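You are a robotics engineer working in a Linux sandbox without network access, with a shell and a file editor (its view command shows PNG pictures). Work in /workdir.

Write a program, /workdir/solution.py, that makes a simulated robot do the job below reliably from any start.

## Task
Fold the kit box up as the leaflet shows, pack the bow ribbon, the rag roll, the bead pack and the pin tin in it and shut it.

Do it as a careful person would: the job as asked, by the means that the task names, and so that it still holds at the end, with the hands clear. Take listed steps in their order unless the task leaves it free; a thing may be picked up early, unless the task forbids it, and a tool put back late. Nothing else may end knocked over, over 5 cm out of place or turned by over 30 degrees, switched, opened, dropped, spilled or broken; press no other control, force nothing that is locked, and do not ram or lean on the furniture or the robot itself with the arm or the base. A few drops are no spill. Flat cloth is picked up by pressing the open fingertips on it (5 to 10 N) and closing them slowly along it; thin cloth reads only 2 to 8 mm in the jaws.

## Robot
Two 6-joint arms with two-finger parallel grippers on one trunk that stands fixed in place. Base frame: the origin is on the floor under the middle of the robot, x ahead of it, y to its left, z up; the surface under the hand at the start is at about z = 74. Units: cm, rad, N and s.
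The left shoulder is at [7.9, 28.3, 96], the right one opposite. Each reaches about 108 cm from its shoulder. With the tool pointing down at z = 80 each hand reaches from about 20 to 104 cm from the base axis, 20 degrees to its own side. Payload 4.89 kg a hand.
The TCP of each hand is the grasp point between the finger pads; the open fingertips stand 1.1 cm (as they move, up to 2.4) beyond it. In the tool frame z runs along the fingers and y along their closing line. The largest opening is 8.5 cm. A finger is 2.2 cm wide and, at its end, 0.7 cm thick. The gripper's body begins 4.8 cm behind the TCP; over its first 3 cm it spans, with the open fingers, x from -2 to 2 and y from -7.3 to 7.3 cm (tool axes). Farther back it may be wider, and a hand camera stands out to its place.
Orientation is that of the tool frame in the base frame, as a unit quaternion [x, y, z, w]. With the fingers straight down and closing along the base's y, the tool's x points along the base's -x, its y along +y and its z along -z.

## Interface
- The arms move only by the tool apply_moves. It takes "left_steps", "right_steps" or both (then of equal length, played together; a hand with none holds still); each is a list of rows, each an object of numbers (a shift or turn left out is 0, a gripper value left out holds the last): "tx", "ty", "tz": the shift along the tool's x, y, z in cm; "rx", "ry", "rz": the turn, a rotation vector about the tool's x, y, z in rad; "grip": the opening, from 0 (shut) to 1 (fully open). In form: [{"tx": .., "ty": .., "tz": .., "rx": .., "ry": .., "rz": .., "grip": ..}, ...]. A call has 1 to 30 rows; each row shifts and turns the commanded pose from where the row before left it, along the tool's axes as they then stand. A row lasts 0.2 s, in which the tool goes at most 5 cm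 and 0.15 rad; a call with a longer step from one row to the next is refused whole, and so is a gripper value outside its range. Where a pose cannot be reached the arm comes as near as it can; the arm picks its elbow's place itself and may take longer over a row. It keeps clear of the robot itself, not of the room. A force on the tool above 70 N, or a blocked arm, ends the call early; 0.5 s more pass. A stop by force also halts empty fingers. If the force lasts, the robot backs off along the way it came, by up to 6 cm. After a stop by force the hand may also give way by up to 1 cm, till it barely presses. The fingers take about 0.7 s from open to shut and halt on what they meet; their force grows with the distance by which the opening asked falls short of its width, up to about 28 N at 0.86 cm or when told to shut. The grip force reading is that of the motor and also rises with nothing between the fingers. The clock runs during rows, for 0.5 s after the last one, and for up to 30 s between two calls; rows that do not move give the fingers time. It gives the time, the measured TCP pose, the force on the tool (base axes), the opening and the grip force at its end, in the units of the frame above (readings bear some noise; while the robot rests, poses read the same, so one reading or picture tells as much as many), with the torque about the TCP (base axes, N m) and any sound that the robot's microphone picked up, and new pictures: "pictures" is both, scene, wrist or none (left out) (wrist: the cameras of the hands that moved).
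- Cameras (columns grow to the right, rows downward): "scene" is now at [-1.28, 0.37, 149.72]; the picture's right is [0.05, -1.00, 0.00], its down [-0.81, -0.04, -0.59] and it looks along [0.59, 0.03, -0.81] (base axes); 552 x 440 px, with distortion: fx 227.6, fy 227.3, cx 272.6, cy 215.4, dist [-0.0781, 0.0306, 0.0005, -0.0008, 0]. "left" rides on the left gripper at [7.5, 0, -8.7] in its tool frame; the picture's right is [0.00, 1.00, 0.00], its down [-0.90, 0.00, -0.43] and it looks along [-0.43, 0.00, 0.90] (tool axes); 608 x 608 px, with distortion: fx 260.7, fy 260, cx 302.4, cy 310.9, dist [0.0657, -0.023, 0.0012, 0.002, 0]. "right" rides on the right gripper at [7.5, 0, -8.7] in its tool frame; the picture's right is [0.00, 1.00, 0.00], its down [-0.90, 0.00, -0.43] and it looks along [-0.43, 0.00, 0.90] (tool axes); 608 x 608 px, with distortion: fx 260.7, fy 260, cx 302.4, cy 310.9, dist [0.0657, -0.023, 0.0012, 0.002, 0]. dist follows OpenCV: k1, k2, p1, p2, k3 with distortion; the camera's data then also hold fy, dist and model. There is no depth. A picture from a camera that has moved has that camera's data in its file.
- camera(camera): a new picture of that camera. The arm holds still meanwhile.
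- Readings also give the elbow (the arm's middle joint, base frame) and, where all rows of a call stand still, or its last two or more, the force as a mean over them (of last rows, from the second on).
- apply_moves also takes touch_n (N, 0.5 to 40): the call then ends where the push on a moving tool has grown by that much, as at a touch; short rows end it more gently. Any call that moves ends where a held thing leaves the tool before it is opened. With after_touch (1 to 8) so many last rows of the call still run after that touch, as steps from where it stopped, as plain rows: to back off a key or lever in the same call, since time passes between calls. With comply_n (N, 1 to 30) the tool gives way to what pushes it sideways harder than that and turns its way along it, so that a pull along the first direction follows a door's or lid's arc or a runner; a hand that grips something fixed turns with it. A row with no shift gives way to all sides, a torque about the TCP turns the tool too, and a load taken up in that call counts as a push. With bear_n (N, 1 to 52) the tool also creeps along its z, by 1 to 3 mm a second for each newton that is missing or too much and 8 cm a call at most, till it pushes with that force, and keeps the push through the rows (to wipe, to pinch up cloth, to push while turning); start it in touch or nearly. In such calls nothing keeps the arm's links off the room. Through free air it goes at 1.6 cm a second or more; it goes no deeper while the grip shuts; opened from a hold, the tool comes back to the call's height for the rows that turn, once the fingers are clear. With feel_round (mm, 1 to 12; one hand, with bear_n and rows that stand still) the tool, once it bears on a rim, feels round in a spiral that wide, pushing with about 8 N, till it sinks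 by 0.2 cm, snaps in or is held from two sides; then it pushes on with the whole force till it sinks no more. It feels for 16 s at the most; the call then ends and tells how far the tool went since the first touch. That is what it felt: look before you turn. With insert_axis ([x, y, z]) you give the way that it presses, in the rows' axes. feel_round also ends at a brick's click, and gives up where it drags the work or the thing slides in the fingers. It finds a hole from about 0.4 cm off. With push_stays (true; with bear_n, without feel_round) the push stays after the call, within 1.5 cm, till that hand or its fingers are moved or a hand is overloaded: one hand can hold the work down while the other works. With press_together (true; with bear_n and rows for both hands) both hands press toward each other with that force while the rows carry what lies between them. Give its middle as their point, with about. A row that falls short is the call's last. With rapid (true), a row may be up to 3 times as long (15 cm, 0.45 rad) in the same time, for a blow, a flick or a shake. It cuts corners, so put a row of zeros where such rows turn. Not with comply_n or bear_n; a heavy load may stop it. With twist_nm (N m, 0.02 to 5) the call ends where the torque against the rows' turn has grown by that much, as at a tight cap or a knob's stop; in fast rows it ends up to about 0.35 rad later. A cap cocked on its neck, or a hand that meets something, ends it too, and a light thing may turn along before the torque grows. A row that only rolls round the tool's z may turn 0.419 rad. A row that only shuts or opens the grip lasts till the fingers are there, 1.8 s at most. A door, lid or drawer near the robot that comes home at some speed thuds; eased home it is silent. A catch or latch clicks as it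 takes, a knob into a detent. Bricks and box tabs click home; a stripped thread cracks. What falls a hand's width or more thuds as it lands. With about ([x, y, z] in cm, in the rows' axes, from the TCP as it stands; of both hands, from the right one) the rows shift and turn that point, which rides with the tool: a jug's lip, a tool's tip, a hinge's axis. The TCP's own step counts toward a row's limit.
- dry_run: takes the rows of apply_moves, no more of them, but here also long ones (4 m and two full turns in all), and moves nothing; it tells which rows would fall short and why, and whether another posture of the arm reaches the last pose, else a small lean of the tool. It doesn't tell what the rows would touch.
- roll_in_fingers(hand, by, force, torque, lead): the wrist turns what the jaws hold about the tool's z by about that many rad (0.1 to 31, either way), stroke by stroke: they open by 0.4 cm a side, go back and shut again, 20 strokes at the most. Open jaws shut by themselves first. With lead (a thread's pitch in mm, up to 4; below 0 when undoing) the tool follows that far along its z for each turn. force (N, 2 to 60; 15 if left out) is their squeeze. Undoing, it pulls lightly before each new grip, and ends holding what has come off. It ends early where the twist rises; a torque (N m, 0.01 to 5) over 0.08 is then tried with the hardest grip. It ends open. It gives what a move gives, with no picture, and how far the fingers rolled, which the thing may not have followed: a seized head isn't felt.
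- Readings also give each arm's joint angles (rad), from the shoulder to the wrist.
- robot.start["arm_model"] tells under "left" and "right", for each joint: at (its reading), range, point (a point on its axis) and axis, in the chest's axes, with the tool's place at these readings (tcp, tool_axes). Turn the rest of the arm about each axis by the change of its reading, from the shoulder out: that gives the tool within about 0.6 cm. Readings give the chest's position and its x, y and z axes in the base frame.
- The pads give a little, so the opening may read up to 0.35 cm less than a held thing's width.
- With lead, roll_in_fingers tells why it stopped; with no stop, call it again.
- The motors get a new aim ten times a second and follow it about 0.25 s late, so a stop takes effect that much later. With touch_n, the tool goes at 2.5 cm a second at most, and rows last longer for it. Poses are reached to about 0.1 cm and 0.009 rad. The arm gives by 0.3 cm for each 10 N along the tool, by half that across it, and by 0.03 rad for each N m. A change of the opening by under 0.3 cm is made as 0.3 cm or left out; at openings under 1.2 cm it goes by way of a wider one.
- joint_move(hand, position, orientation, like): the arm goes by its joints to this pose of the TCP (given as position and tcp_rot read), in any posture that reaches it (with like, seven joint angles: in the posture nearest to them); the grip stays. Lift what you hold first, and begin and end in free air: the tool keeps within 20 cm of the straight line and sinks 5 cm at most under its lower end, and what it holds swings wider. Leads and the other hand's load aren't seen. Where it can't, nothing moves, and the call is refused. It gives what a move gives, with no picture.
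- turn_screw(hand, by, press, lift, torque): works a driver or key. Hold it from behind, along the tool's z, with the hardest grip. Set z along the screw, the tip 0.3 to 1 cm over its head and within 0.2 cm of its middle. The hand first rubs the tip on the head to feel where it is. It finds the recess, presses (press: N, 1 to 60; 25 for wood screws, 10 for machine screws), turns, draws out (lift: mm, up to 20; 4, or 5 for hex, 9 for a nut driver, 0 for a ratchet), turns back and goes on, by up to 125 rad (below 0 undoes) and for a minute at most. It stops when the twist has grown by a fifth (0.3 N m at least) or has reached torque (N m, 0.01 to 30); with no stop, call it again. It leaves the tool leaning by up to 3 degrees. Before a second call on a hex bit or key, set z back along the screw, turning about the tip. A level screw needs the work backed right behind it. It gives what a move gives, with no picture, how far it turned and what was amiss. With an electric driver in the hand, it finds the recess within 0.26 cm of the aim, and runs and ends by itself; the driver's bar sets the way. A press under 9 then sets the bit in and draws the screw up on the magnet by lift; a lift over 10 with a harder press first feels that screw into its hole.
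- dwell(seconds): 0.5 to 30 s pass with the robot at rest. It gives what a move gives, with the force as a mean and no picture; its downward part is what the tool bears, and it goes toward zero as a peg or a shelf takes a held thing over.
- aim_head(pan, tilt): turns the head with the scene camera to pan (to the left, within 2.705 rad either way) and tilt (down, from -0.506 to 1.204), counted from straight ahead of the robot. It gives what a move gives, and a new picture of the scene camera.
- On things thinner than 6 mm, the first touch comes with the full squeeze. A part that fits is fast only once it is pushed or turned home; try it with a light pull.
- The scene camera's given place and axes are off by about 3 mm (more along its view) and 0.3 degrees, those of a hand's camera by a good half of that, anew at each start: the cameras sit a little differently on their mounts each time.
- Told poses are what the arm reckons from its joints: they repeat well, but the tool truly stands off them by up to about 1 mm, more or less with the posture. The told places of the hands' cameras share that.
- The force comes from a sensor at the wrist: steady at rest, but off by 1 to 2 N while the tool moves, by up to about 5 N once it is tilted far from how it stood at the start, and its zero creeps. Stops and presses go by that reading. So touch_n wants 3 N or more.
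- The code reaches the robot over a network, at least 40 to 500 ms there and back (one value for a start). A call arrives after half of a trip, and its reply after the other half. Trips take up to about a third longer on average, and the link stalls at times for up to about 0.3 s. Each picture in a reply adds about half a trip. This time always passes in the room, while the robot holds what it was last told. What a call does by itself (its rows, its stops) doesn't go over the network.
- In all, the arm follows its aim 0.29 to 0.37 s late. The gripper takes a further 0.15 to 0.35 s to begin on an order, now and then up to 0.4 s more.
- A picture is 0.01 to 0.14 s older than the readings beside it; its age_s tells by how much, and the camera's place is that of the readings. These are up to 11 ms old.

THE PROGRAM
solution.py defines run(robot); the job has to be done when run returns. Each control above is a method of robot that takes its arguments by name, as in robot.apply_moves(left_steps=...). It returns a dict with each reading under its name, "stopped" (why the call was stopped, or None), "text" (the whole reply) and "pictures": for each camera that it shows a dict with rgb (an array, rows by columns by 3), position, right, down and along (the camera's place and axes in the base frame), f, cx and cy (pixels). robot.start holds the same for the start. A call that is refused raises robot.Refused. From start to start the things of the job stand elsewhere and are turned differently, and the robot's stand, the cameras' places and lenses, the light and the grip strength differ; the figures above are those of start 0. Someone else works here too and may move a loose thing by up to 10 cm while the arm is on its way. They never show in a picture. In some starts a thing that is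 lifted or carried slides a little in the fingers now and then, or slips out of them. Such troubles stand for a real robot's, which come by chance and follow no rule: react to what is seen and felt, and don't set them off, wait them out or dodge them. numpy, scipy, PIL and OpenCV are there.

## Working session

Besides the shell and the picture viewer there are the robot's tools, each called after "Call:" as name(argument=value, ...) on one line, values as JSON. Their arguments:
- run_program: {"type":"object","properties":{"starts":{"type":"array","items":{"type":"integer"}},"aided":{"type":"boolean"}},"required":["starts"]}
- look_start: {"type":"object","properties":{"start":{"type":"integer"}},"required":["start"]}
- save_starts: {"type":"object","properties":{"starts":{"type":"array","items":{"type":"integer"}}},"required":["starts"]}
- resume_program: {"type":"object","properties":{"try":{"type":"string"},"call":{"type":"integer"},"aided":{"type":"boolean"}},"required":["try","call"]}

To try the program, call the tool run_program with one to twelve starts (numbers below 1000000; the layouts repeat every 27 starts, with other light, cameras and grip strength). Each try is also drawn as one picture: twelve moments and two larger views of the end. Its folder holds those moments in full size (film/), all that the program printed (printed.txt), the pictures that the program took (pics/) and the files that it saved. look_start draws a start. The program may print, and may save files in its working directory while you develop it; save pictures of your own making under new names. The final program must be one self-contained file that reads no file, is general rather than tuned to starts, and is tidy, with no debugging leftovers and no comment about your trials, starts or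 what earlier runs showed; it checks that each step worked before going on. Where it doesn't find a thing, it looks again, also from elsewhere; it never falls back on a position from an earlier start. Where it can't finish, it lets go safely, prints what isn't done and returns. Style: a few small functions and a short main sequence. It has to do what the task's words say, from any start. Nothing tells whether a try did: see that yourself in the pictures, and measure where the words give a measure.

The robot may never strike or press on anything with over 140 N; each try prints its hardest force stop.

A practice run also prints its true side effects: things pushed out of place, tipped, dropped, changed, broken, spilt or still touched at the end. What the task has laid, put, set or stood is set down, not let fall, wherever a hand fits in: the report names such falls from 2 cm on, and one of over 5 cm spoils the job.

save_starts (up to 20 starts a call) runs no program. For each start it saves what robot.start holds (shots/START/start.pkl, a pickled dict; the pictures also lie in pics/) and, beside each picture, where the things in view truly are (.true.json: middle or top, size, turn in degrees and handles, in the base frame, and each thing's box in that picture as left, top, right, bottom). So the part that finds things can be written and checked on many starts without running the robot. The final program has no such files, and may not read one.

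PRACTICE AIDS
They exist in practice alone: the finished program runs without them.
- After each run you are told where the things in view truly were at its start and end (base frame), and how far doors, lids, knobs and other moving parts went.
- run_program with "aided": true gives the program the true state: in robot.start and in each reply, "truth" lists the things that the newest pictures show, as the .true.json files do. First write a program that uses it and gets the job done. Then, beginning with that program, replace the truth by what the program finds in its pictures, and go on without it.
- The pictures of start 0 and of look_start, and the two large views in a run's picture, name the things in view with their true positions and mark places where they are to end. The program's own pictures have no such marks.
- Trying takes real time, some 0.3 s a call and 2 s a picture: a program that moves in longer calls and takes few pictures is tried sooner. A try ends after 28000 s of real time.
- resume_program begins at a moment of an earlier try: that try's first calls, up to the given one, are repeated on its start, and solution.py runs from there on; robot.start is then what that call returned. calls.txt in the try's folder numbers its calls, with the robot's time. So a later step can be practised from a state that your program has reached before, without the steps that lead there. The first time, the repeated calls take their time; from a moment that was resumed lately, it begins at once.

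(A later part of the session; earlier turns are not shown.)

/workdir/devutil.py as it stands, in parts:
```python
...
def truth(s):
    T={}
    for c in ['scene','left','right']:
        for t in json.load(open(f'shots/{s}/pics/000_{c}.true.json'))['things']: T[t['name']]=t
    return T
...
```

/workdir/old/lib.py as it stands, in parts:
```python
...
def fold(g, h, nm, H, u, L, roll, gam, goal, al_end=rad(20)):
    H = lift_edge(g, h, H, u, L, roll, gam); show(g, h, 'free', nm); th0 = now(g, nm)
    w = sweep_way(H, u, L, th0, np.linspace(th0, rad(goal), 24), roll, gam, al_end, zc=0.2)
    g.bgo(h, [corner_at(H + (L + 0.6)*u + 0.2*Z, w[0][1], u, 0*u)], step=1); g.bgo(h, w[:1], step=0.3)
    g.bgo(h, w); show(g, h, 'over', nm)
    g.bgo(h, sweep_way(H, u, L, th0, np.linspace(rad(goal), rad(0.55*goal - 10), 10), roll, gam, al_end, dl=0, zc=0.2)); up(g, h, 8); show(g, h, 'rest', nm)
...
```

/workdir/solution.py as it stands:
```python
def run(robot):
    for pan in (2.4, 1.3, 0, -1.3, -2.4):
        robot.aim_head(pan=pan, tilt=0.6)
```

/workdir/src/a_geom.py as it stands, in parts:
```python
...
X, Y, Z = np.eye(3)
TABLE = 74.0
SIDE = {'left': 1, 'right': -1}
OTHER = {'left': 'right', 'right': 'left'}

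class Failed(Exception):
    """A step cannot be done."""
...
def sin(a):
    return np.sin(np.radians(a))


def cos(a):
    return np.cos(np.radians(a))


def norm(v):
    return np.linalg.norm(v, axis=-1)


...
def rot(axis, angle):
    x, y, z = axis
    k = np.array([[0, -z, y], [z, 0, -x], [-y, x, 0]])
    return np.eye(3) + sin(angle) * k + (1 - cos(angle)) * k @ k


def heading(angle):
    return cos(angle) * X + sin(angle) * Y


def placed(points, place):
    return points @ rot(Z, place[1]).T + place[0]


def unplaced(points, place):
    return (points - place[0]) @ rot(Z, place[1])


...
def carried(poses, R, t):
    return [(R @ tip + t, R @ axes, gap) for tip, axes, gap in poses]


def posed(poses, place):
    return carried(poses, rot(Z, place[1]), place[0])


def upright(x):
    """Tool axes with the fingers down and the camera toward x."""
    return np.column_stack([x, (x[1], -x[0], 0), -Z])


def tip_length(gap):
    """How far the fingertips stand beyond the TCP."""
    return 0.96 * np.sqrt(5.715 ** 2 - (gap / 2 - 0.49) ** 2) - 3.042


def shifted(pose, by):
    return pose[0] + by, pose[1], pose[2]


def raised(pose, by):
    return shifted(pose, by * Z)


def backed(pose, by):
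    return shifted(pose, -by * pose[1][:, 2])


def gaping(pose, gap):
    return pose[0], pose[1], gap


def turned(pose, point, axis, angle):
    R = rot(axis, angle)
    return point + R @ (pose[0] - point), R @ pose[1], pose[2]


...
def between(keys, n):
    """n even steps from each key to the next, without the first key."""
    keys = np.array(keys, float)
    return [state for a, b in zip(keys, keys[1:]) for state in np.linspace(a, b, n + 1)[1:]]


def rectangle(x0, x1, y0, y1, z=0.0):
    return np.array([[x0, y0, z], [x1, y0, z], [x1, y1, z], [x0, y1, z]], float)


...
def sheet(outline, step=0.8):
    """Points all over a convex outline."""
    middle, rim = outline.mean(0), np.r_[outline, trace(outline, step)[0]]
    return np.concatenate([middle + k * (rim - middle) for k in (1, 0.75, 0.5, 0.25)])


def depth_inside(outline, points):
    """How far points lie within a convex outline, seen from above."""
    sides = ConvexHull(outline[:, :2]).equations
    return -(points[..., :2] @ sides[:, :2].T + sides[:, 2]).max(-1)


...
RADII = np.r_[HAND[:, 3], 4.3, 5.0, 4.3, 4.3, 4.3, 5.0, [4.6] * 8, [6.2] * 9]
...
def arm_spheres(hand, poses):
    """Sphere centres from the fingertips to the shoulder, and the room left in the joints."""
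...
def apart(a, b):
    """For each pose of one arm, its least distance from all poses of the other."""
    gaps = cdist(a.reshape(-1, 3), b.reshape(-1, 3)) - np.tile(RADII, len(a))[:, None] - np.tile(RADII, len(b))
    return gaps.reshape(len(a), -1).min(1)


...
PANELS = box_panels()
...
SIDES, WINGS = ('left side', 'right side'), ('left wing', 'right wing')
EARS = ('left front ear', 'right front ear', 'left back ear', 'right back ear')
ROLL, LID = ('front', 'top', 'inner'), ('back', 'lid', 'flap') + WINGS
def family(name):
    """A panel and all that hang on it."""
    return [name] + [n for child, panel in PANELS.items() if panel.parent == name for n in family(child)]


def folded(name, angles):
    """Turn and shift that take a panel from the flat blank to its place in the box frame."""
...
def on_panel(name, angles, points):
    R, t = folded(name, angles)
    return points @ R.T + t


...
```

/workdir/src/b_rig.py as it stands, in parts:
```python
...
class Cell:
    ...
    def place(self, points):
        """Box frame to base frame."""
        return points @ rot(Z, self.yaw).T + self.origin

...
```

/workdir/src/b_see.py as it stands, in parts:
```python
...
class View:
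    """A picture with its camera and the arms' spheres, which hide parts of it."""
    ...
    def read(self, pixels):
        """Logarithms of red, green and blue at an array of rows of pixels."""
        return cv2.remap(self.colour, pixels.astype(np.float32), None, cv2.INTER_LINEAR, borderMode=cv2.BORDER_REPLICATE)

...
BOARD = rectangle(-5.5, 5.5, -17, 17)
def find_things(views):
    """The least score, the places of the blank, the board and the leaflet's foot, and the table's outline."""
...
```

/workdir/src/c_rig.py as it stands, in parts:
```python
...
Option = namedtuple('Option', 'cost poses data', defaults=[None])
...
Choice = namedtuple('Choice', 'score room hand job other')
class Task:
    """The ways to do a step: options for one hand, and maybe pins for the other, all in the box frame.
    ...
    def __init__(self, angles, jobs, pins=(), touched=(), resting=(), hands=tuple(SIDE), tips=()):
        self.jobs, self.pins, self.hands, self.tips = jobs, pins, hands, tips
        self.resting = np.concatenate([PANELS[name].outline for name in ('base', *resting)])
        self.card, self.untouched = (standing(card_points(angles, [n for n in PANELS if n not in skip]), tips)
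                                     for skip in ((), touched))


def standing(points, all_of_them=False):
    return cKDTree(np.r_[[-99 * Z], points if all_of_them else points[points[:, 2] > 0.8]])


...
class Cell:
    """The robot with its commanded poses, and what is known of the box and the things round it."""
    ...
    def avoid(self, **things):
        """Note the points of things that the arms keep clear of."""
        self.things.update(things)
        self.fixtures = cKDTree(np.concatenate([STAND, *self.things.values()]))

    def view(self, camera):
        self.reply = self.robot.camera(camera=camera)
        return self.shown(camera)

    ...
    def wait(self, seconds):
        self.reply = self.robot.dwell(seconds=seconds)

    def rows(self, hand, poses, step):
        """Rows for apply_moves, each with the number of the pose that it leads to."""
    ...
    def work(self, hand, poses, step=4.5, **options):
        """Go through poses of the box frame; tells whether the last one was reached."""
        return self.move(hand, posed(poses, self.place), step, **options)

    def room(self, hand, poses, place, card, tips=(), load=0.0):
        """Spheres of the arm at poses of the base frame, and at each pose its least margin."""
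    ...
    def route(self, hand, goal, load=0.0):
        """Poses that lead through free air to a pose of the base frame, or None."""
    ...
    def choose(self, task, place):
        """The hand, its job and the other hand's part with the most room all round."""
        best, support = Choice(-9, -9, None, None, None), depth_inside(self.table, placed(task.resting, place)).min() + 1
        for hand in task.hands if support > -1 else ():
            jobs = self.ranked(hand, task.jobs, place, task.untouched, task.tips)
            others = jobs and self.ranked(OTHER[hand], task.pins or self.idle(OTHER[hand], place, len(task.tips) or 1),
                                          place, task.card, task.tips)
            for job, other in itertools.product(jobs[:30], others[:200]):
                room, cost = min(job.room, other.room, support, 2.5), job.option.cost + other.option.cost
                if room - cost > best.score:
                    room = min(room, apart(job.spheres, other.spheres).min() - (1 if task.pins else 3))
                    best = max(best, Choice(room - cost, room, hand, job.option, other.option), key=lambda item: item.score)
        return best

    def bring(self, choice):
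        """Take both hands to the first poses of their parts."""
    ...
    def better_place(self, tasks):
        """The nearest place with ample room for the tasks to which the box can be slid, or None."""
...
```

```bash
cd /workdir && cut -c1-200 runs/075*/printed.txt| head -60; sed -n '/^def run/,$p' runs/075*/solution.py; cut -c1-170 runs/063*/printed.txt | head -20
```

```text
   few truths 2
   plan right room 0.4
      joints [28.58 28.32 30.68 29.03 23.46 17.16 10.59] things [6.51 0.62 6.48 9.12 7.33 4.81 0.43] [13 13 13  0  4  4 15] table [11.32  5.39  7.05  7.86  7.72  6.67  4.8 ]
('right side', -1, 35, 5.0)
[774] tipped 18: back=15.1 err [-0.02  0.03  0.08] F [-0.59 -0.4   2.2 ] gap 0.29 [65.28 -6.59] -132.1
[776] tipped 37: back=31.4 err [0.03 0.02 0.02] F [-1.16 -0.51  2.2 ] gap 0.29 [65.28 -6.59] -132.1
[779] tipped 55: back=50.0 err [ 0.02 -0.05  0.05] F [-1.01 -0.37  2.1 ] gap 0.29 [65.28 -6.59] -132.1
[782] tipped 74: back=68.9 err [ 0.04 -0.04  0.03] F [-0.82  1.95  0.5 ] gap 0.29 [65.28 -6.59] -132.1
[785] tipped 92: back=87.8 err [ 0.09 -0.05  0.03] F [-0.35  1.58  0.9 ] gap 0.29 [65.28 -6.59] -132.1
[816]    rest: back=33.3 err [ 0.24 -0.2   0.  ] F [ 0.29  0.13 -0.6 ] gap 2.99 [65.28 -6.59] -132.1
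   few truths 2
   plan left room 0.8
   plan left room 0.9
   plan left room 1.2
   plan left room 1.0
   few truths 2
   plan right room 3.9
(1, 1, 30, 21)
[920] up [35.79 15.29]: back=39.1 lid=10.5 flap=77.2 left wing=91.4 right wing=89.5 err [ 0.23 -0.18  0.19] F [0.86 1.73 3.1 ] gap 0.29 [64.91 -6.53] -132.2
[923] up [37.89 35.64]: back=43.8 lid=26.7 flap=77.2 left wing=91.4 right wing=89.4 err [ 0.21 -0.12  0.29] F [1.21 2.99 6.2 ] gap 0.29 [64.91 -6.53] -132.2
[925] up [40. 56.]: back=45.3 lid=47.7 flap=77.2 left wing=91.4 right wing=89.1 err [ 0.23 -0.12  0.28] F [0.3  3.24 7.7 ] gap 0.33 [64.91 -6.53] -132.2
[930] rest: back=42.3 lid=21.0 flap=77.2 left wing=91.4 right wing=90.8 err [ 0.29 -0.16 -0.07] F [ 0.87  0.52 -0.6 ] gap 3.48 [64.91 -6.53] -132.2
apart 4.78542435197892 [29.97 31.58 31.34 31.42 31.79 30.65 30.43] [10.46 15.25 14.55]
apart 4.78542435197892 [21.99 22.32 22.32 22.32 22.37 22.29 22.29] [10.46 15.25 14.55]
[945] held: back=90.5 lid=57.7 flap=77.1 left wing=91.4 right wing=90.7 err [ 0.25 -0.13  0.06] F [-1.18  0.94  1.7 ] gap 7.0 [65.08 -6.45] -133.8
      slid [-0.02  0.01] 0.2
[954] taken: back=90.5 lid=59.4 flap=84.7 left wing=91.4 right wing=90.7 err [ 0.06 -0.03 -0.06] F [-0.16 -0.99  1.  ] gap 5.37 [65.08 -6.45] -133.8
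      slid [-0.03 -0.  ] 0.1
[957] stop: back=90.5 lid=58.2 flap=86.4 left wing=91.4 right wing=90.7 err [ 0.18 -0.07  0.06] F [-0.94  2.42 -0.5 ] gap 7.0 [65.08 -6.45] -133.8
      slid [-0.03 -0.03] 0.1
[960] tuck [151.  85.   3.  30.   2.]: back=90.5 lid=57.8 flap=88.9 left wing=91.4 right wing=90.7 err [ 0.09 -0.02 -0.01] F [ 0.2  -0.78  0.6 ] gap 5.37 [65.08 -6.45] -133.8
      slid [-0.02 -0.05] 0.1
[963] tuck [151. 108.   3.  30.   1.]: back=90.5 lid=57.6 flap=105.2 left wing=91.4 right wing=90.7 err [ 0.08 -0.05  0.06] F [ 0.32 -1.77  1.3 ] gap 4.4 [65.08 -6.45] -133.8
      slid [-0.03 -0.05] 0.1
[966] tuck [160.  108.    3.   30.    0.4]: back=90.3 lid=68.6 flap=107.5 right wing=90.7 err [0.08 0.02 0.03] F [ 0.03 -1.77  1.1 ] gap 4.07 [65.08 -6.45] -133.8
      slid [-0.03 -0.05] 0.1
[970] tuck [168.5 108.    3.   30.    0.3]: back=89.8 lid=78.4 flap=108.2 right wing=90.7 err [ 0.09  0.01 -0.01] F [-0.14 -3.32  1.4 ] gap 4.49 [65.08 -6.45] -133.8
      slid [-0.03 -0.05] 0.2
[975] down [170.   15.    5.2]: back=90.1 lid=79.4 flap=96.1 right wing=90.7 err [0.09 0.07 0.01] F [ 0.41 -0.57  0.7 ] gap 5.19 [65.08 -6.45] -133.8
[979] down [175.    8.    5.5]: back=89.9 lid=85.1 flap=93.8 right wing=90.7 err [ 0.11  0.04 -0.07] F [-0.15 -0.42  0.1 ] gap 5.52 [65.08 -6.45] -133.8
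[982] down [181.5   8.    5.5]: back=90.0 lid=91.5 flap=88.7 right wing=90.7 err [ 0.09  0.07 -0.03] F [-0.15 -0.42  1.5 ] gap 5.52 [65.08 -6.45] -133.8
[986] free: back=89.8 lid=91.4 flap=88.8 right wing=90.7 err [ 0.09  0.05 -0.07] F [ 0.07 -0.21 -1.  ] gap 5.52 [65.08 -6.45] -133.8
[991] free: back=89.1 lid=91.1 flap=88.9 left wing=91.4 right wing=90.7 err [ 0.02  0.08 -0.02] F [-0.29 -0.28 -0.9 ] gap 5.52 [65.08 -6.45] -133.8
[1026] free: back=87.7 lid=90.7 flap=88.8 left wing=91.4 right wing=90.7 err [ 0.26 -0.11  0.01] F [-0.55  0.58 -1.3 ] gap 7.0 [65.08 -6.45] -133.8
[1057] free: back=87.7 lid=90.7 flap=88.8 left wing=91.4 right wing=90.7 err [ 0.26 -0.11  0.01] F [-0.76  0.65 -1.  ] gap 7.0 [65.08 -6.45] -133.8
def run(robot):
    cell = setup(robot, 65.28, -6.59, -132.1)
    cell.angles.update(flap=77.5)
    look(cell)
    tip_over(cell, 'back')
    look(cell)
    pack_all(cell)
    look(cell)
    raise_lid(cell, np.linspace((34.1, -1), (40, 56), 15), np.linspace((40, 56), (42, 25), 8))
    shut_lid(cell)
   few truths 1
   few truths 1
   plan right room 0.2
      joints [ 0.16  0.87  7.02 11.14] things [9.84 3.98 4.27 1.05] [ 1 13 13 13] table [10.58  3.58  3.52  1.1 ]
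[706] stroke: flap=0.0 err [-0.11 -0.06  0.09] F [0.07 0.07 2.1 ] gap 6.95 [68.41 -9.53] -132.5
[710]      rest: flap=0.0 err [-0.12  0.    0.  ] F [-0.2   0.36 -0.9 ] gap 8.51 [68.41 -9.53] -132.5
[718] stroke: flap=34.0 err [-0.25  0.12  0.9 ] F [ 1.69  5.15 13.4 ] gap 6.93 [65.72 -7.14] -132.0
[722]      rest: flap=13.4 err [-0.11 -0.04  0.04] F [ 0.09  0.35 -0.9 ] gap 8.51 [65.72 -7.14] -132.0
[730] stroke: flap=48.4 err [-0.24  0.17  0.89] F [ 0.2   6.22 14.2 ] gap 6.51 [65.54 -6.95] -131.9
[732]      rest: flap=23.0 err [-0.17 -0.12  0.03] F [ 0.13 -0.15 -0.9 ] gap 8.51 [65.54 -6.95] -131.9
[743] scooped f 8.5: flap=83.0 err [-0.19 -0.02  0.36] F [-1.33  1.77  4.4 ] gap 0.48 [65.28 -6.59] -132.1
[747] tilted: flap=143.7 err [-0.12 -0.15  0.13] F [ 2.17 -0.46  1.8 ] gap 0.35 [65.28 -6.59] -132.1
[752]      rest: flap=77.5 err [-0.11 -0.11  0.06] F [ 0.16  0.28 -1.1 ] gap 4.0 [65.28 -6.59] -132.1
[760] toppled: flap=169.8 err [-0.15 -0.18  0.28] F [ 0.31 -0.79  2.  ] gap 0.0 [65.16 -6.47] -132.1
[764]      rest: flap=92.5 err [-0.18 -0.09  0.12] F [ 0.22  0.2  -0.9 ] gap 0.0 [65.16 -6.47] -132.1
   few truths 2
   plan left room 0.8
   plan left room 0.9
   plan left room 1.2
   plan left room 1.0
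```

```bash
cd /workdir && rm -f src/b_rig.py src/c_fold.py && cat > src/d_look.py <<'EOF'


# ---------------------------------------------------------------- looking

def sight(target, way, slant, roll, far):
    """A pose from which the hand's camera sees a point clear of the fingers."""
    R = rot(Z, way) @ rot(Y, slant) @ upright(heading(roll)) @ rot(Y, 8.5)
    eye = target + far * (sin(slant) * heading(way) + cos(slant) * Z)
    return eye - R @ [7.5, 0, -8.7 - tip_length(8.5)], R, 8.5


def view_from(cell, hand, target, way, far=30, slants=(30, 15)):
    """A picture of a point of the box frame, taken as nearly from that way as an arm allows."""
    now, jobs = cell.aim[hand][1][:, 0] @ rot(Z, cell.place[1]), []
    for turn, slant, roll in itertools.product((0, 30, -30, 60, -60, 90, -90, 180), slants, range(0, 360, 45)):
        pose = sight(np.array(target, float), way + turn, slant, roll, far)
        jobs.append(Option(abs(turn) / 60 + abs(slant - slants[0]) / 20 + norm(pose[1][:, 0] - now) / 3, [pose]))
    for hands in ((hand,), tuple(SIDE)):
        choice = cell.choose(Task(cell.angles, jobs, hands=hands, resting=None), cell.place)
        if choice.room > 1:
            break
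    cell.bring(choice)
    return cell.view(choice.hand)


def look(cell, hand, **expected):
    """Measure the box from two sides; the named panels may have turned to anywhere round the expected angle."""
    cell.angles.update(expected)
    name = next(iter(expected), 'base')
    target = on_panel(name, cell.angles, PANELS[name].outline.mean(0))
    way = np.degrees(np.arctan2(PANELS[name].way[1], PANELS[name].way[0]))
    views = []
    for attempt in range(3):
        for turn in (0, 180):
            views.append(view_from(cell, hand, target if attempt == 0 else 5 * Y, way + turn + 60 * attempt, 30 + 4 * attempt))
        if measure(cell, views, expected):
            return
    raise Failed('the box is not to be seen as it should be')


def approach(cell, task, *later):
    """Bring the hands to a task, after sliding the box to where it and the later ones have room."""
    for _ in range(5):
        make_room(cell, task, *later)
        choice = cell.choose(task, cell.place)
        cell.bring(choice)
        if unmoved(cell, choice.hand):
            return choice
        look(cell, choice.hand)
    raise Failed('the box does not stay in its place')


def make_room(cell, *tasks):
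    for _ in range(4):
        if min(cell.choose(task, cell.place).room for task in tasks) > 0.3:
            return
        goal = cell.better_place(tasks)
        if goal is None:
            return
        slide(cell, goal)


def slide(cell, goal):
    """Slide the box to a place, with open fingertips on its base, or by its front wall once that is locked."""
    way = [(t * unplaced(goal[0], cell.place), t * (goal[1] - cell.place[1])) for t in np.linspace(0, 1, 12)]
    locked = cell.angles['inner'] > 80
    grips = ([(np.array([x, -8.82, 2.5]), upright(s * X), 0.0) for x in (0, 5, -5) for s in (1, -1)] if locked else
             [(0.3 * Z + 2.5 * heading(a), upright(heading(b)), 8.0) for a in range(0, 360, 90) for b in range(0, 360, 30)])
    jobs = []
    for grip in grips:
        path, gap = [posed([grip], place)[0] for place in way], max(grip[2], 3)
        jobs.append(Option(0, [raised(gaping(grip, gap), 7), grip, path[-1], raised(gaping(path[-1], gap), 7)], path))
    tips = [(rot(Z, yaw), origin) for origin, yaw in (way[0], way[0], way[-1], way[-1])]
    choice = cell.choose(Task(cell.angles, jobs, touched=('base', *ROLL), resting=None, tips=tips), cell.place)
    cell.bring(choice)
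    hand, (_, (above, grip, end, clear), path) = choice.hand, choice.job
    if unmoved(cell, hand):
        if locked:
            cell.work(hand, [gaping(grip, 3)] + [grip] * 5 + path + [gaping(end, 3)] * 4, step=1.2)
        else:
            cell.work(hand, [raised(grip, 1.5), grip], step=2)
            cell.work(hand, [grip] * 5 + path, step=1.2, bear_n=18)
        cell.work(hand, [clear], step=2)
        cell.place = goal
    look(cell, hand)
EOF
cat > src/e_fold.py <<'EOF'


# ---------------------------------------------------------------- side walls, wings and flap

def astride(site, inner, tilt, gap):
    """Jaws across a crease, tilted inward, with the inner fingertip at (out, up) of it."""
    crease, way, axes = site
    R = rot(np.cross(way, Z), tilt) @ axes
    out, up = np.array(inner) + gap / 2 * np.array([cos(tilt), sin(tilt)])
    return crease * [1, 1, 0] + out * way + up * Z + 1.1 * np.sign(np.round(axes[2, 0], 3)) * R[:, 0], R, gap


def stroke(site, length, start, push=1.1, squeeze=0.6):
    """One finger pins the card, the other sticks to a low panel's edge and lifts it as the hand tilts."""
    inset, height = 7.9 - length * cos(start), max(length * sin(start), 0.2)
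    poses = [astride(site, (-inset, 0.3), -2, 8.5)]
    for tilt in np.r_[-2, -2, np.arange(-2, 20, 1.5)]:
        tip = np.array([-inset, 0.3 + 0.7 * sin(max(tilt, 0))])
        foot = tip + height * np.array([-sin(tilt), cos(tilt)]) - [0, 0.15]
        along = foot @ [cos(tilt), sin(tilt)]
        gap = np.sqrt(along ** 2 + length ** 2 - foot @ foot) - along
        poses.append(astride(site, tip + [squeeze / 2 + push * sin(tilt), -push], tilt, gap - squeeze))
    return poses


def scoop(site, length, start, lead=0.4, sink=0.5):
    """Pinch a panel between its edge and its inner face, so that it stands up in the jaws."""
    height = min(length * sin(start) - 0.3, 2.4)

    def at(angle, gap):
        width = (0.3 + height * cos(angle)) / sin(angle)
        middle = length * cos(angle) + 0.15 * sin(angle) - width / 2
        return astride(site, (middle - gap / 2, length * sin(angle) - height - sink), 0, gap)
    angles = np.arange(start, 90.1, 0.5)
    widths = (0.3 + height * cos(angles)) / sin(angles)
    gaps = np.arange(widths[0] - lead, 1.2, -0.33)
    poses, angle = [at(start, widths[0] + 1.6)] + [at(start, gaps[0] if len(gaps) else 0.0)] * 3, start
    for gap in gaps[1:]:
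        poses.append(at(angle, gap))
        angle = np.interp(-gap - lead, -widths, angles)
        poses.append(at(angle, gap))
    return poses + [at(a, 0.0) for a in np.r_[angle, np.linspace(angle, 90, 10)]], length - height - sink / 2


def bend(site, radius, angle):
    """Shut jaws on a panel's faces."""
    return astride(site, (radius * cos(angle), 0.15 + radius * sin(angle)), angle - 90, 0.0)


def on_edge(site, length, angle):
    """Shut fingertips pressed on a panel's edge."""
    press = np.interp(angle, [90, 130], [0.35, 0.15])
    return astride(site, (length * cos(angle), 0.15 + length * sin(angle) + 0.15 * abs(cos(angle)) - press), 0, 0.0)


def span(name):
    """How far a panel reaches from its crease."""
    return ((PANELS[name].outline - PANELS[name].crease) @ PANELS[name].way).max()


def raising(angles, name, tilt):
    parent, middle, way, _ = PANELS[name]
    across, length, jobs = np.cross(Z, way), span(name), []
    for at, camera, lean in itertools.product((0,) if name in WINGS else (0, -3, 3), (1, -1), (-24, -12, 0, 12, 24)):
        site = middle + at * across, way, rot(way, lean) @ upright(camera * across)
        first, *_, last = stroke(site, length, 0, 0, 0)
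        poses = [raised(first, 7), first, last, scoop(site, length, 22)[0][0], bend(site, length - 1.6, tilt)]
        jobs.append(Option(abs(lean) / 15 + abs(at) / 10, poses, site))
    return Task(angles, jobs, touched=family(name), resting=(name, parent))


def fold_up(cell, name, least, tilt, hold, topple):
    """Lift a panel by strokes, bend it over in the jaws, and press it farther if it still springs back too far."""
    length = span(name)
    for _ in range(14):
        start = max(cell.angles[name], 0)
        if start >= least:
            return
        choice = approach(cell, raising(cell.angles, name, tilt))
        hand, site, start = choice.hand, choice.job.data, max(cell.angles[name], 0)
        if length * sin(start) < 1.7:
            first, *poses = stroke(site, length, start)
            cell.work(hand, [raised(first, 3), raised(first, 0.5), raised(first, -1.1)], step=2)
            cell.work(hand, poses)
            cell.work(hand, [gaping(raised(poses[-1], 1.1), 8.5)] * 3 + [raised(first, 7)])
            expected = start + 10
        elif start < least - 16 or not topple:
            if start > least - 16:
                tilt += 1.6 * (least + 6 - start)
            (first, *poses), radius = scoop(site, length, start)
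            tilts = [bend(site, radius, angle) for angle in np.linspace(90, tilt, 12)]
            cell.work(hand, [raised(first, 5), raised(first, 1), first], step=2)
            cell.work(hand, poses + tilts)
            cell.wait(hold)
            free = gaping(tilts[0], 4 if topple else 6)
            cell.work(hand, tilts[::-2] + tilts[:1] + [free] * 3 + [raised(free, 6)])
            expected = 0.6 * (tilt - 15) + hold / 6
        else:
            poses = [on_edge(site, length, angle) for angle in np.r_[start, np.linspace(start, topple, 20)]]
            cell.work(hand, [raised(poses[0], 3)] * 4 + [raised(poses[0], 0.8)], step=2)
            cell.work(hand, poses)
            cell.wait(0.5 if topple < 170 else 15)
            cell.work(hand, [raised(pose, 0.5) for pose in poses[:4:-2]] + [raised(poses[0], 6)])
            expected, topple = 0.6 * (topple - 15), min(topple + 4, 172)
        look(cell, hand, **{name: expected})
    raise Failed(f'the {name} does not stand')


# ---------------------------------------------------------------- ears

def pin_options(spots):
    """Open fingertips on the card, leaning about their closing line with the camera on top."""
    options = []
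    for (x, y), way, lean in itertools.product(spots, range(0, 360, 30), (10, 25, 38)):
        R = rot(np.cross(Z, heading(way)), lean) @ upright(-heading(way))
        pose = np.array([x, y, 0.3 + 1.1 * sin(lean)]) - 1.1 * cos(lean) * heading(way), R, 8.0
        options.append(Option(lean / 100, [raised(pose, 7), pose]))
    return options


def pin(cell, hand, pose):
    """Press the card onto the table; the push stays while the other hand works."""
    cell.work(hand, [raised(pose, 1.5), raised(pose, 0.05)], step=2)
    cell.move(hand, [cell.aim[hand]] * 8, bear_n=25, push_stays=True, insert_axis=(pose[1].T @ -Z).tolist())


def ear_grip(name, angles, turn, camera, lean):
    """Jaws on an ear's faces, with the fingers along its crease."""
    _, crease, way, _ = PANELS[name]
    out = np.sign(crease[0]) * X
    grip = crease + 5.2 * way, rot(Z, lean) @ np.column_stack([camera * way, np.cross(-out, camera * way), -out]), 0.0
    return carried([grip], *folded(name, {**angles, name: turn}))[0]


def turning_in(angles, name, over):
    jobs = []
    for camera, lean in itertools.product((1, -1), (0, 15, -15)):
        path = [ear_grip(name, angles, turn, camera, lean) for turn in np.linspace(angles[name], over, 24)]
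        jobs.append(Option(abs(lean) / 15, [backed(gaping(path[0], 3), 7)] + path[::4] + path[-1:], path))
    pins = pin_options(itertools.product((-4, 4), (-17.5, 19, 27)))
    return Task(angles, jobs, pins, touched=(name, PANELS[name].parent), resting=('inner',))


def fold_ear(cell, name, over=157):
    """Roll an ear inward in the jaws, while the other hand keeps the box from turning along."""
    corner = PANELS[name].crease * Y + PANELS[PANELS[name].parent].crease * X
    for _ in range(4):
        start = cell.angles[name]
        if start >= 88:
            return
        _, _, hand, job, hold = approach(cell, turning_in(cell.angles, name, over))
        path, end = job.data, int(np.interp(97, [start, over], [0, 23]))
        pin(cell, OTHER[hand], hold.poses[1])
        cell.work(hand, [gaping(path[0], 3)] + path[:1] * 5, step=2)
        lifted = [raised(turned(pose, corner, X, 1.5 * np.sign(corner[1])), 0.25) for pose in path]
        cell.work(hand, lifted)
        cell.wait(12)
        free = gaping(path[end], 3)
        cell.work(hand, lifted[:end:-1] + [path[end]] + [free] * 4 + [backed(free, 7)])
        cell.work(OTHER[hand], [raised(hold.poses[1], 1.5), hold.poses[0]], step=2)
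        look(cell, hand, **{name: 0.65 * (over - 15)})
        over = min(over + 5, 167) if cell.angles[name] > 70 else over
    if cell.angles[name] < 88:
        raise Failed(f'the {name} does not stay in')


# ---------------------------------------------------------------- front and back wall

def tipping(angles, wall):
    _, pivot, ahead, _ = PANELS[wall]
    axis, turns, jobs = np.cross(Z, ahead), np.linspace(0, 92, 26), []
    for name, camera, lean in itertools.product(SIDES, (1, -1), (25, 35, 45, 55)):
        _, crease, way, _ = PANELS[name]
        R, t = folded(name, angles)
        grip = R @ (crease + 2.4 * way + 5 * ahead) + t, R @ np.column_stack([camera * Y, np.cross(-way, camera * Y), -way]), 0.0
        grip = turned(grip, backed(grip, 1.2)[0], R @ Z * np.sign(R[0, 2] * axis[0]), -lean)
        path = [raised(turned(grip, pivot, axis, turn), 0.05) for turn in turns]
        jobs.append(Option(abs(lean - 45) / 30, [gaping(shifted(grip, 6 * R @ way), 3)] + path[::5], path))
    tips = [(rot(axis, turn), pivot - rot(axis, turn) @ pivot) for turn in np.r_[0, turns[::5]]]
    return Task(angles, jobs, touched=SIDES + EARS + (wall,), resting=(wall,), tips=tips)


def tip_over(cell, wall, least):
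    """Hold a side wall and tip the box onto its front or back wall, so that the table folds that wall."""
    for _ in range(4):
        if cell.angles[wall] >= least:
            return
        _, _, hand, (_, (above, *_), path), _ = approach(cell, tipping(cell.angles, wall))
        cell.work(hand, [gaping(path[0], 3)] + path[:1] * 5, step=2)
        cell.work(hand, path[1:])
        cell.wait(20)
        cell.work(hand, path[::-1] + [gaping(path[0], 3)] * 4 + [above])
        look(cell, hand, **{wall: 38})
    if cell.angles[wall] < least - 6:
        raise Failed(f'the {wall} wall does not rise')


def on_inner(front, top, inner, along, lift):
    return on_panel('inner', dict(zip(ROLL, (front, top, inner))), np.array([0, -15.14 - along, -lift]))


def finger_on(state, camera):
    """state: the three creases, distance along the inner wall, lift off it, lean, gap, finger (-1 outer, 1 inner)."""
    *spot, lean, gap, finger = state
    turn = rot(X, -lean)
    return on_inner(*spot) - finger * gap / 2 * turn @ Y, turn @ upright(camera * X), gap


def gripping(front, top, inner, along=3.3, gap=0):
    return front, top, inner, along, -0.15, front + top + inner - 90, gap, 0


def squeezing(front, top, inner, less):
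    """One fingertip on the inner wall and one on the front wall, equally far from their fold."""
    line = on_inner(front, top, inner, 3.5, 0) - on_panel('front', {'front': front}, np.array([0, -11, 0]))
    return front, top, inner, 3.5, -0.2, -np.degrees(np.arctan2(line[2], line[1])), norm(line) - less, 1


# States of the front wall and the hand, and the rows to each, till the inner wall hangs in the box.
ROLLING = [(gripping(88, 12, 12), 12), (gripping(91, 35, 29), 10), ((91, 35, 29, 3.3, 0, 65, 0.3, -1), 1),
           ((91, 36, 30, 3.3, 0, 64, 3, -1), 8), ((91, 42, 33, 3.3, 0, 20, 3, -1), 10), ((91, 45, 35, 3.3, 0, -15, 3, -1), 8),
           ((91, 45, 35, 3.3, 0, -15, 0, -1), 10), ((91, 45, 35, 3.3, 0, 0, 0, 1), 5), ((91, 45, 38, 3.3, 0, -2, 3, 1), 10),
           ((90, 90, 25, 3.3, -0.3, 18, 3, 1), 10), ((90, 70, 15, 3.3, 0, 0, 3, 1), 8), ((90, 70, 15, 3.3, 0, -2, 6.5, 1), 10),
           ((90, 72, 16, 3.3, 0, -35, 6.5, 1), 8), (squeezing(90, 76, 18, 0.2), 4), (squeezing(90, 90, 35, 0.5), 8),
           (squeezing(90, 90, 60, 0.5), 8)]


def pinching(camera, height, gap):
    return np.array([0, -8.82 + max(gap - 1, 0) / 2, height]), upright(camera * X), gap


def rolling_in(angles):
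    now = [angles[name] for name in ROLL]
    states = [gripping(*now, 9, 3), gripping(*now, gap=3), gripping(*now)] + [state for state, _ in ROLLING]
    jobs = [Option(0, [finger_on(state, camera) for state in states], camera) for camera in (1, -1)]
    return Task(angles, jobs, touched=ROLL + EARS[:2])


def roll_in(cell):
    """Roll the inner wall over the ears, pinch it against the front wall and press its tabs into their slots."""
    for _ in range(3):
        _, _, hand, (_, (_, around, grip, *_), camera), _ = approach(cell, rolling_in(cell.angles))
        cell.work(hand, [around] + [grip] * 5, step=2)
        state = gripping(*(cell.angles[name] for name in ROLL))
        for key, n in ROLLING:
            cell.work(hand, [finger_on(s, camera) for s in between([state, key], n)])
            state = key
        cell.work(hand, [pinching(camera, z, 3.2) for z in (2.2, 2.2, 2.2, 1.5, 0.9, 0.9)]
                  + [pinching(camera, 0.8, gap) for gap in (2.8, 2.4, 2, 1.6, 1.2, 0, 0, 0, 0, 0, 0)])
        shut = pinching(camera, 0.8, 0)
        for lean in (0, 0, 6, -6, 0, 6, -6, 0):
            if cell.reply[hand + '_finger_gap'] > 1.15:
                cell.work(hand, [turned(shut, shut[0], X, lean)] * 12)
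        cell.work(hand, [gaping(shut, 5)] * 4 + [raised(gaping(shut, 5), 9)])
        top = np.array([0, -8.7, 4.0]), upright(camera * X), 0.0
        cell.work(hand, [raised(top, 5)] * 4 + [raised(top, 2), top, top, raised(top, 7)], step=0.7)
        look(cell, hand, front=90, top=90, inner=90)
        if abs(cell.angles['front'] - 90) < 5 and sum(cell.angles[name] for name in ROLL) > 260:
            return
    raise Failed('the inner wall does not lock')


# ---------------------------------------------------------------- the lid

def lifting_lid(angles):
    states = between([(angles['back'], angles['lid']), (40, 56)], 14) + between([(40, 56), (42, 25)], 7)
    jobs = []
    for wing, camera, lean, y in itertools.product(WINGS, (1, -1), (30, 40, 50, 60), (21, 23, 25)):
        grip = np.array([PANELS[wing].crease[0], y, 0.6 + 1.1 * sin(lean)]), rot(X, -lean) @ upright(camera * Y), 0.0
        path = [raised(carried([grip], *folded('lid', {'back': back, 'lid': lid}))[0], 0.05)
                for back, lid in [(angles['back'], angles['lid'])] + states]
        R, t = folded('lid', {'back': 42, 'lid': 25})
        path.append(turned(path[-1], R @ PANELS[wing].crease + t, R @ np.cross(PANELS[wing].way, Z), 10))
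        clear = backed(gaping(path[-1], 3.5), 7)
        jobs.append(Option(lean / 100, [backed(gaping(path[0], 3), 7)] + path[:15:7] + [clear], path))
    return Task(angles, jobs, touched=LID)


def raise_lid(cell):
    """Take the lid by a wing and bend it up, so that it can be pushed from behind."""
    for _ in range(3):
        if cell.angles['back'] + cell.angles['lid'] > 52:
            return
        _, _, hand, (_, (*_, clear), path), _ = approach(cell, lifting_lid(cell.angles))
        cell.work(hand, [gaping(path[0], 3)] + path[:1] * 5, step=2)
        cell.work(hand, path[1:] + [gaping(path[-1], 3.5)] * 4 + [clear])
        look(cell, hand, lid=22, back=42)
    if cell.angles['back'] + cell.angles['lid'] < 45:
        raise Failed('the lid does not rise')


def leaning(point, lean, aside):
    """Both fingertips against something from behind."""
    turn = rot(X, -lean)
    return point + aside * X + 1.1 * turn @ Y, turn @ upright(Y), 7.0


def behind_lid(state, aside):
    """On the lid's back, or on its top edge while that stands out farther."""
    back, total, along, lean = state
    point, edge = on_panel('lid', {'back': back, 'lid': total - back}, np.array([[0, 14.45 + along, 0], [0, 31.9, 0]]))
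    return leaning(np.array([0, max(point[1], edge[1]), point[2]]), lean, aside)


def on_flap(state, camera):
    """The lower fingertip on the flap's outer face, 3 cm from the lid."""
    total, flap, tilt, slack = state
    gap = min(3 * sin(flap) / sin(180 - total + tilt) + slack, 8.5)
    point = on_panel('flap', {'back': 90, 'lid': total - 90, 'flap': flap}, np.array([0, 34.75, 0]))
    return point + gap / 2 * rot(X, tilt) @ Y, rot(X, tilt) @ upright(camera * X), gap


def on_lid(state, camera):
    total, tilt, gap = state
    point = on_panel('lid', {'back': 90, 'lid': total - 90}, np.array([0, 27.8, 0]))
    return point - gap / 2 * rot(X, tilt) @ Y, rot(X, tilt) @ upright(camera * X), gap


def closing(angles):
    back, total, flap = angles['back'], angles['back'] + angles['lid'], angles['flap']
    keys = [(back, total, 15, 0)] + [key for key in ((62, 90, 14.5, 0), (88, 128, 14.3, 0), (90, 138, 12, 10), (90, 148, 7.5, 20))
                                     if key[1] > min(total + 5, 147)]
    pins = []
    for aside in (0, 2.5, -2.5):
        push = [behind_lid(state, aside) for state in keys[:1] + between(keys, 7)]
        first, stop = shifted(push[0], 1.5 * Y), leaning(np.array([0, 9.35, 4.3]), 15, aside)
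        pins.append(Option(abs(aside) / 5, [backed(first, 6), first, push[-1], stop], push))
    tuck = [(148, flap, 30, 2), (151, flap + 6, 30, 2), (151, 85, 30, 2), (151, 108, 30, 1), (160, 108, 30, 0.4), (168.5, 108, 30, 0.3)]
    jobs = []
    for camera in (1, -1):
        poses = [on_flap(state, camera) for state in tuck]
        down = [on_lid(state, camera) for state in between([(168.5, 30, poses[-1][2]), (170, 15, 5.2), (175, 8, 5.5), (181.5, 8, 5.5)], 7)]
        paths = [on_flap(state, camera) for state in tuck[:1] + between(tuck, 7)], down
        jobs.append(Option(0, [backed(poses[0], 6)] + poses + down[-1:] + [raised(down[-1], 7)], paths))
    return Task(angles, jobs, pins, touched=LID)


def shut_lid(cell):
    """One hand pushes the lid over and then backs the box; the other tucks the flap in and presses the lid down."""
    for _ in range(3):
        _, _, hand, (_, (above, *_, clear), (tuck, down)), (_, (_, first, _, stop), push) = approach(cell, closing(cell.angles))
        rear = OTHER[hand]
        cell.work(rear, [first] + push)
        cell.angles.update(back=90, lid=58)
        measure(cell, [cell.view(hand), cell.view(rear)], {})
        cell.work(hand, tuck[:8], step=2)
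        cell.work(rear, [shifted(stop, Y + 4 * Z), shifted(stop, Y), stop], step=2)
        cell.work(hand, tuck[8:22])
        if cell.work(hand, tuck[22:] + down[:-4], touch_n=10):
            cell.work(hand, down[-4:])
            cell.wait(30)
            cell.work(hand, [raised(down[-1], 1)], step=0.2)
            cell.work(hand, [clear], step=1)
        else:
            cell.work(hand, [above], step=1)
        cell.work(rear, [shifted(stop, Y), shifted(stop, 8 * Y + Z)], step=2)
        look(cell, hand, lid=90, flap=89)
        if cell.angles['back'] + cell.angles['lid'] > 175:
            return
    raise Failed('the lid does not stay shut')
EOF
cat > src/f_pack.py <<'EOF'


# ---------------------------------------------------------------- packing

SLOTS = [np.array([x, y, 0.75]) for y in (3, -3.5) for x in (3.6, -3.6)]


def putting(slot, width):
    return [[raised(pose, 7.5), pose] for pose in ((slot, upright(camera * Y), width + 1) for camera in (1, -1))]


def taking(cell, name, place):
    width, spot = GOODS[name][0], unplaced(place[0] + 0.4 * Z, cell.place)
    turns = (90, 270) if name == 'bead pack' else range(0, 360, 45)
    poses = [(spot, upright(heading(place[1] - cell.place[1] + turn)), width + 2) for turn in turns]
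    return [[raised(pose, 7.5), pose] for pose in poses]


def packing(cell, name, place, slot):
    """The task of setting a good into the box, for the hands that can also take it."""
    takes = [Option(0, poses) for poses in taking(cell, name, place)]
    hands = [hand for hand in SIDE if cell.choose(Task(cell.angles, takes, hands=(hand,)), cell.place).room > 0.3]
    return Task(cell.angles, [Option(0, poses) for poses in putting(slot, GOODS[name][0])], hands=hands or tuple(SIDE))


def carry(cell, name, place, slot):
    """Take a good and set it down in the box."""
    width = GOODS[name][0]
    jobs = [Option(0, take + put) for take in taking(cell, name, place) for put in putting(slot, width)]
    choice = cell.choose(Task(cell.angles, jobs), cell.place)
    cell.bring(choice)
    hand, (over, take, above, put) = choice.hand, choice.job.poses
    cell.work(hand, [take], step=2.5)
    over, take, above, low = (gaping(pose, width - 1.5) for pose in (over, take, above, put))
    cell.work(hand, [take] * 5)
    if cell.work(hand, [over], step=2.5, holding=True):
        path = cell.route(hand, posed([above], cell.place)[0], load=2.5)
        if path and cell.move(hand, path, holding=True):
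            cell.work(hand, [raised(low, 1.5)], step=2.5, holding=True)
            cell.work(hand, [low], touch_n=6, holding=True)
    free = gaping(cell.aim[hand], width + 1)
    cell.move(hand, [free] * 4 + [raised(free, max(0, TABLE + 9 - free[0][2]))], step=2.5)
    return hand


def pack(cell):
    goods = find_goods(cell)
    cell.avoid(**{name: NOTHING for name in GOODS})
    make_room(cell, *(packing(cell, name, goods[name], slot) for name, slot in zip(GOODS, SLOTS)),
              lifting_lid(cell.angles), closing({**cell.angles, 'back': 42, 'lid': 22}))
    for name, slot in zip(GOODS, SLOTS):
        cell.avoid(**{n: good_points(n, goods[n]) if n != name else NOTHING for n in GOODS})
        carry(cell, name, goods[name], slot)
        goods[name] = placed(slot - 0.45 * Z, cell.place), 0
    cell.avoid(**{name: NOTHING for name in GOODS})
EOF
python3 - <<'EOF'
s=open('/workdir/src/c_rig.py').read()
s=s.replace("""        self.resting = np.concatenate([PANELS[name].outline for name in ('base', *resting)])
""","""        self.resting = None if resting is None else np.concatenate([PANELS[name].outline for name in ('base', *resting)])
""")
s=s.replace("""        best, support = Choice(-9, -9, None, None, None), depth_inside(self.table, placed(task.resting, place)).min() + 1
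""","""        best = Choice(-9, -9, None, None, None)
        support = 9 if task.resting is None else depth_inside(self.table, placed(task.resting, place)).min() + 1
""")
s=s.replace("np.r_[[-99 * Z], points","np.r_[NOTHING, points")
open('/workdir/src/c_rig.py','w').write(s)
s=open('/workdir/src/a_geom.py').read()
s=s.replace("TABLE = 74.0\n","TABLE = 74.0\nNOTHING = np.zeros((1, 3)) - 99\n")
open('/workdir/src/a_geom.py','w').write(s)
EOF
cat >> src/b_see.py <<'EOF'


# Width, length and height of the goods; all but the bead pack are round.
GOODS = {'bow ribbon': (5.4, 5.4, 2.5), 'rag roll': (5.2, 5.2, 2.6), 'bead pack': (4.4, 6.0, 2.4), 'pin tin': (5.0, 5.0, 2.2)}


def good_outline(name):
    width, length, height = GOODS[name]
    if width != length:
        return rectangle(-width / 2, width / 2, -length / 2, length / 2, height)
    return np.array([width / 2 * heading(a) + height * Z for a in range(0, 360, 15)])


def good_points(name, place):
    top = sheet(good_outline(name))
    return placed(np.r_[top, top * [1, 1, 0.4]], place)


def leaflet_points(place):
    return placed(np.array([(x, 9.65 + s * 10.2 * (1 - z / 28), z) for x in np.linspace(-21.5, 21.5, 36)
                            for z in np.linspace(0, 27, 24) for s in (1, -1)]), place)
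EOF
cat > mock.py <<'EOF'
"""Offline walk through the whole job with a robot that follows every row."""
import sys, time, pickle, os, glob, traceback
import numpy as np
src=''.join(open(f).read() for f in sorted(glob.glob('src/[a-f]_*.py')))
exec(compile(src,'all','exec'))
from devutil import truth, start
np.set_printoptions(precision=1, suppress=True)
LOG=[]
class Robot:
    def __init__(s, st): s.start=dict(st); s.start.pop('pictures')
    def dwell(s, seconds): return s.start
def move(self, hand, poses, step=4.5, holding=False, **o):
    sp,j=arm_spheres(hand,poses); ap=apart(sp,arm_spheres(OTHER[hand],[self.aim[OTHER[hand]]])[0]).min()
    fx=(self.fixtures.query(sp[:,4:])[0]-RADII[4:]).min()
    if min(j.min(),ap,fx)<-0.2: LOG.append('!%s j%.1f a%.1f f%.1f'%(sys._getframe(2).f_code.co_name,j.min(),ap,fx))
    self.rows_=getattr(self,'rows_',0)+len(list(self.rows(hand,poses,step)))
    self.aim[hand]=poses[-1]; self.reply[hand+'_finger_gap']=0.9; return True
Cell.move=move; Cell.view=lambda self,c: None
measure=lambda cell,views,expected: True
unmoved=lambda cell,hand: True
_slide=slide
def slide(cell,goal):
    LOG.append('slide(%s %d)'%(goal[0][:2]-cell.place[0][:2],goal[1]-cell.place[1])); _slide(cell,goal)
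_approach=approach
def approach(cell,task,*later):
    c=_approach(cell,task,*later); LOG.append('%s%.1f'%(c.hand[0],c.room)); return c
def layout(s):
    if not os.path.exists('layouts.pkl'): raise SystemExit('no layouts')
    return pickle.load(open('layouts.pkl','rb'))[s]
def find_goods(cell): return dict(cell.goods)
def walk(s):
    L=layout(s); cell=Cell(Robot(start(s))); cell.place=L['box']; cell.table=L['table']; cell.goods=L['goods']
    cell.avoid(board=placed(sheet(BOARD+0.9*Z),L['board']),leaflet=leaflet_points(L['leaflet']),**{n:good_points(n,p) for n,p in L['goods'].items()})
    steps=[(fold_up,n,82,149,30,160) for n in SIDES]+[(fold_ear,n) for n in EARS]+[(tip_over,'front',35),(roll_in,)]+[(fold_up,n,88,146,0.5,168) for n in WINGS]+[(fold_up,'flap',58,132,0.5,0),(tip_over,'back',28),(pack,),(raise_lid,),(shut_lid,)]
    t=time.time(); LOG.clear()
    try:
        for f,*a in steps:
            LOG.append('| '+(''.join(w[0] for w in a[0].split()) if a else f.__name__[:4])+':'); f(cell,*a)
        LOG.append('OK')
    except Failed as e: LOG.append('FAILED %s in %s'%(e,[f.name for f in traceback.extract_tb(sys.exc_info()[2])][1:]))
    out=[]
    for l in LOG:
        if not out or out[-1]!=l: out.append(l)
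    print(s,' '.join(out),'%.0fs %d rows'%(time.time()-t,cell.rows_),flush=True); return cell
if __name__=='__main__':
    for s in (map(int,sys.argv[1:]) if sys.argv[1:] else range(27)): walk(s)
EOF
cat > t10.py <<'EOF'
import numpy as np, cv2, sys, time, pickle
from devutil import truth, start, montage
exec(open('src/a_geom.py').read()); exec(open('src/b_see.py').read())
np.set_printoptions(precision=1, suppress=True)
def arms(st):
    out=[]
    for h in SIDE:
        R=Rotation.from_quat(st[h+'_tcp_rot']).as_matrix()
        out.append(arm_spheres(h,[(st[h+'_position']+tip_length(8.5)*R[:,2],R,8.5)])[0][0])
    return np.concatenate(out)
out={}
for s in range(27):
    st=start(s); T=truth(s)
    sc,b,g,l,tb=find_things([View(c,p,arms(st)) for c,p in st['pictures'].items()])
    b=(np.r_[T['kit box']['centre'][:2],74],T['kit box']['yaw'])
    if s==22: l=(placed(np.array([-21.,0,0]),b)*[1,1,1]+[0,4,0],-75)
    # the real table: near edge and left end from the hull
    a=45 if b[0][0]>60 else 0
    q=unplaced(tb,(0*Z,a)); x0=np.sort(q[:,0])[0]; y1=q[:,1].max()
    if a==0: x0=tb[tb[:,1]>-10][:,0].min()
    table=placed(rectangle(x0,x0+75,y1-130,y1),(0*Z,a))
    goods={n:((np.r_[T[n]['centre'][:2],74.9],T[n]['yaw']+90) if n in T else (placed(np.array([0,12.45-8.3*k,0.9]),g),g[1]+90)) for k,n in enumerate(GOODS)}
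    out[s]=dict(box=b,board=g,leaflet=l,table=table,goods=goods); print(s,round(x0,1),round(y1,1),[n for n in GOODS if n not in T], end='; ')
pickle.dump(out,open('layouts.pkl','wb'))
EOF
python3 t10.py; echo; timeout 500 python3 mock.py 14 1 16
```

```text
0 24.0 -3.5 []; 1 29.0 6.0 []; 2 18.4 -8.5 []; 3 24.0 -3.5 []; 4 24.0 6.0 []; 5 19.0 6.0 []; 6 24.0 1.0 []; 7 19.0 1.0 []; 8 14.8 -12.7 []; 9 20.0 6.0 []; 10 29.7 1.4 []; 11 20.0 1.0 []; 12 33.9 7.1 []; 13 28.3 1.4 []; 14 28.3 1.4 []; 15 19.8 -8.5 []; 16 19.0 7.0 []; 17 19.8 -9.2 []; 18 19.0 -3.0 []; 19 24.7 -13.4 []; 20 19.0 2.0 []; 21 20.0 1.0 []; 22 32.5 0.7 []; 23 24.0 1.0 []; 24 25.0 1.0 []; 25 19.0 1.0 []; 26 20.0 1.0 []; 
14 | ls: l0.8 | rs: slide([2. 2.] 0) l0.8 | lfe: l2.5 | rfe: r2.5 | lbe: r0.7 !fold_ear j-2.4 a7.7 f11.3 !bring j-1.4 a8.9 f12.4 | rbe: r2.5 | f: r2.5 | roll: r2.1 | lw: slide([-2. -2.] 0) r1.0 | rw: r0.8 | f: r2.5 | b: r2.2 | pack: | rais: r2.5 | shut: FAILED there is no room for the hands in ['shut_lid', 'approach', 'approach', 'bring'] 194s 3881 rows
1 | ls: r0.5 | rs: r0.7 | lfe: r2.1 | rfe: r2.5 | lbe: r2.5 | rbe: r2.5 | f: r1.5 | roll: r2.5 | lw: r1.0 | rw: r0.3 | f: r2.5 | b: r2.2 | pack: | rais: r2.5 | shut: FAILED there is no room for the hands in ['shut_lid', 'approach', 'approach', 'bring'] 154s 3475 rows
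16 | ls: slide([ 0. -2.] 12) r0.6 | rs: slide([2. 0.] 0) r0.6 | lfe: slide([2. 0.] -12) r1.5 | rfe: slide([8. 0.] -6) r1.6 | lbe: r2.5 | rbe: r2.4 | f: r0.8 | roll: r2.3 | lw: r1.0 | rw: r1.0 | f: r2.5 | b: r2.2 | pack: FAILED there is no room for the hands in ['pack', 'carry', 'bring'] 108s 3537 rows
```

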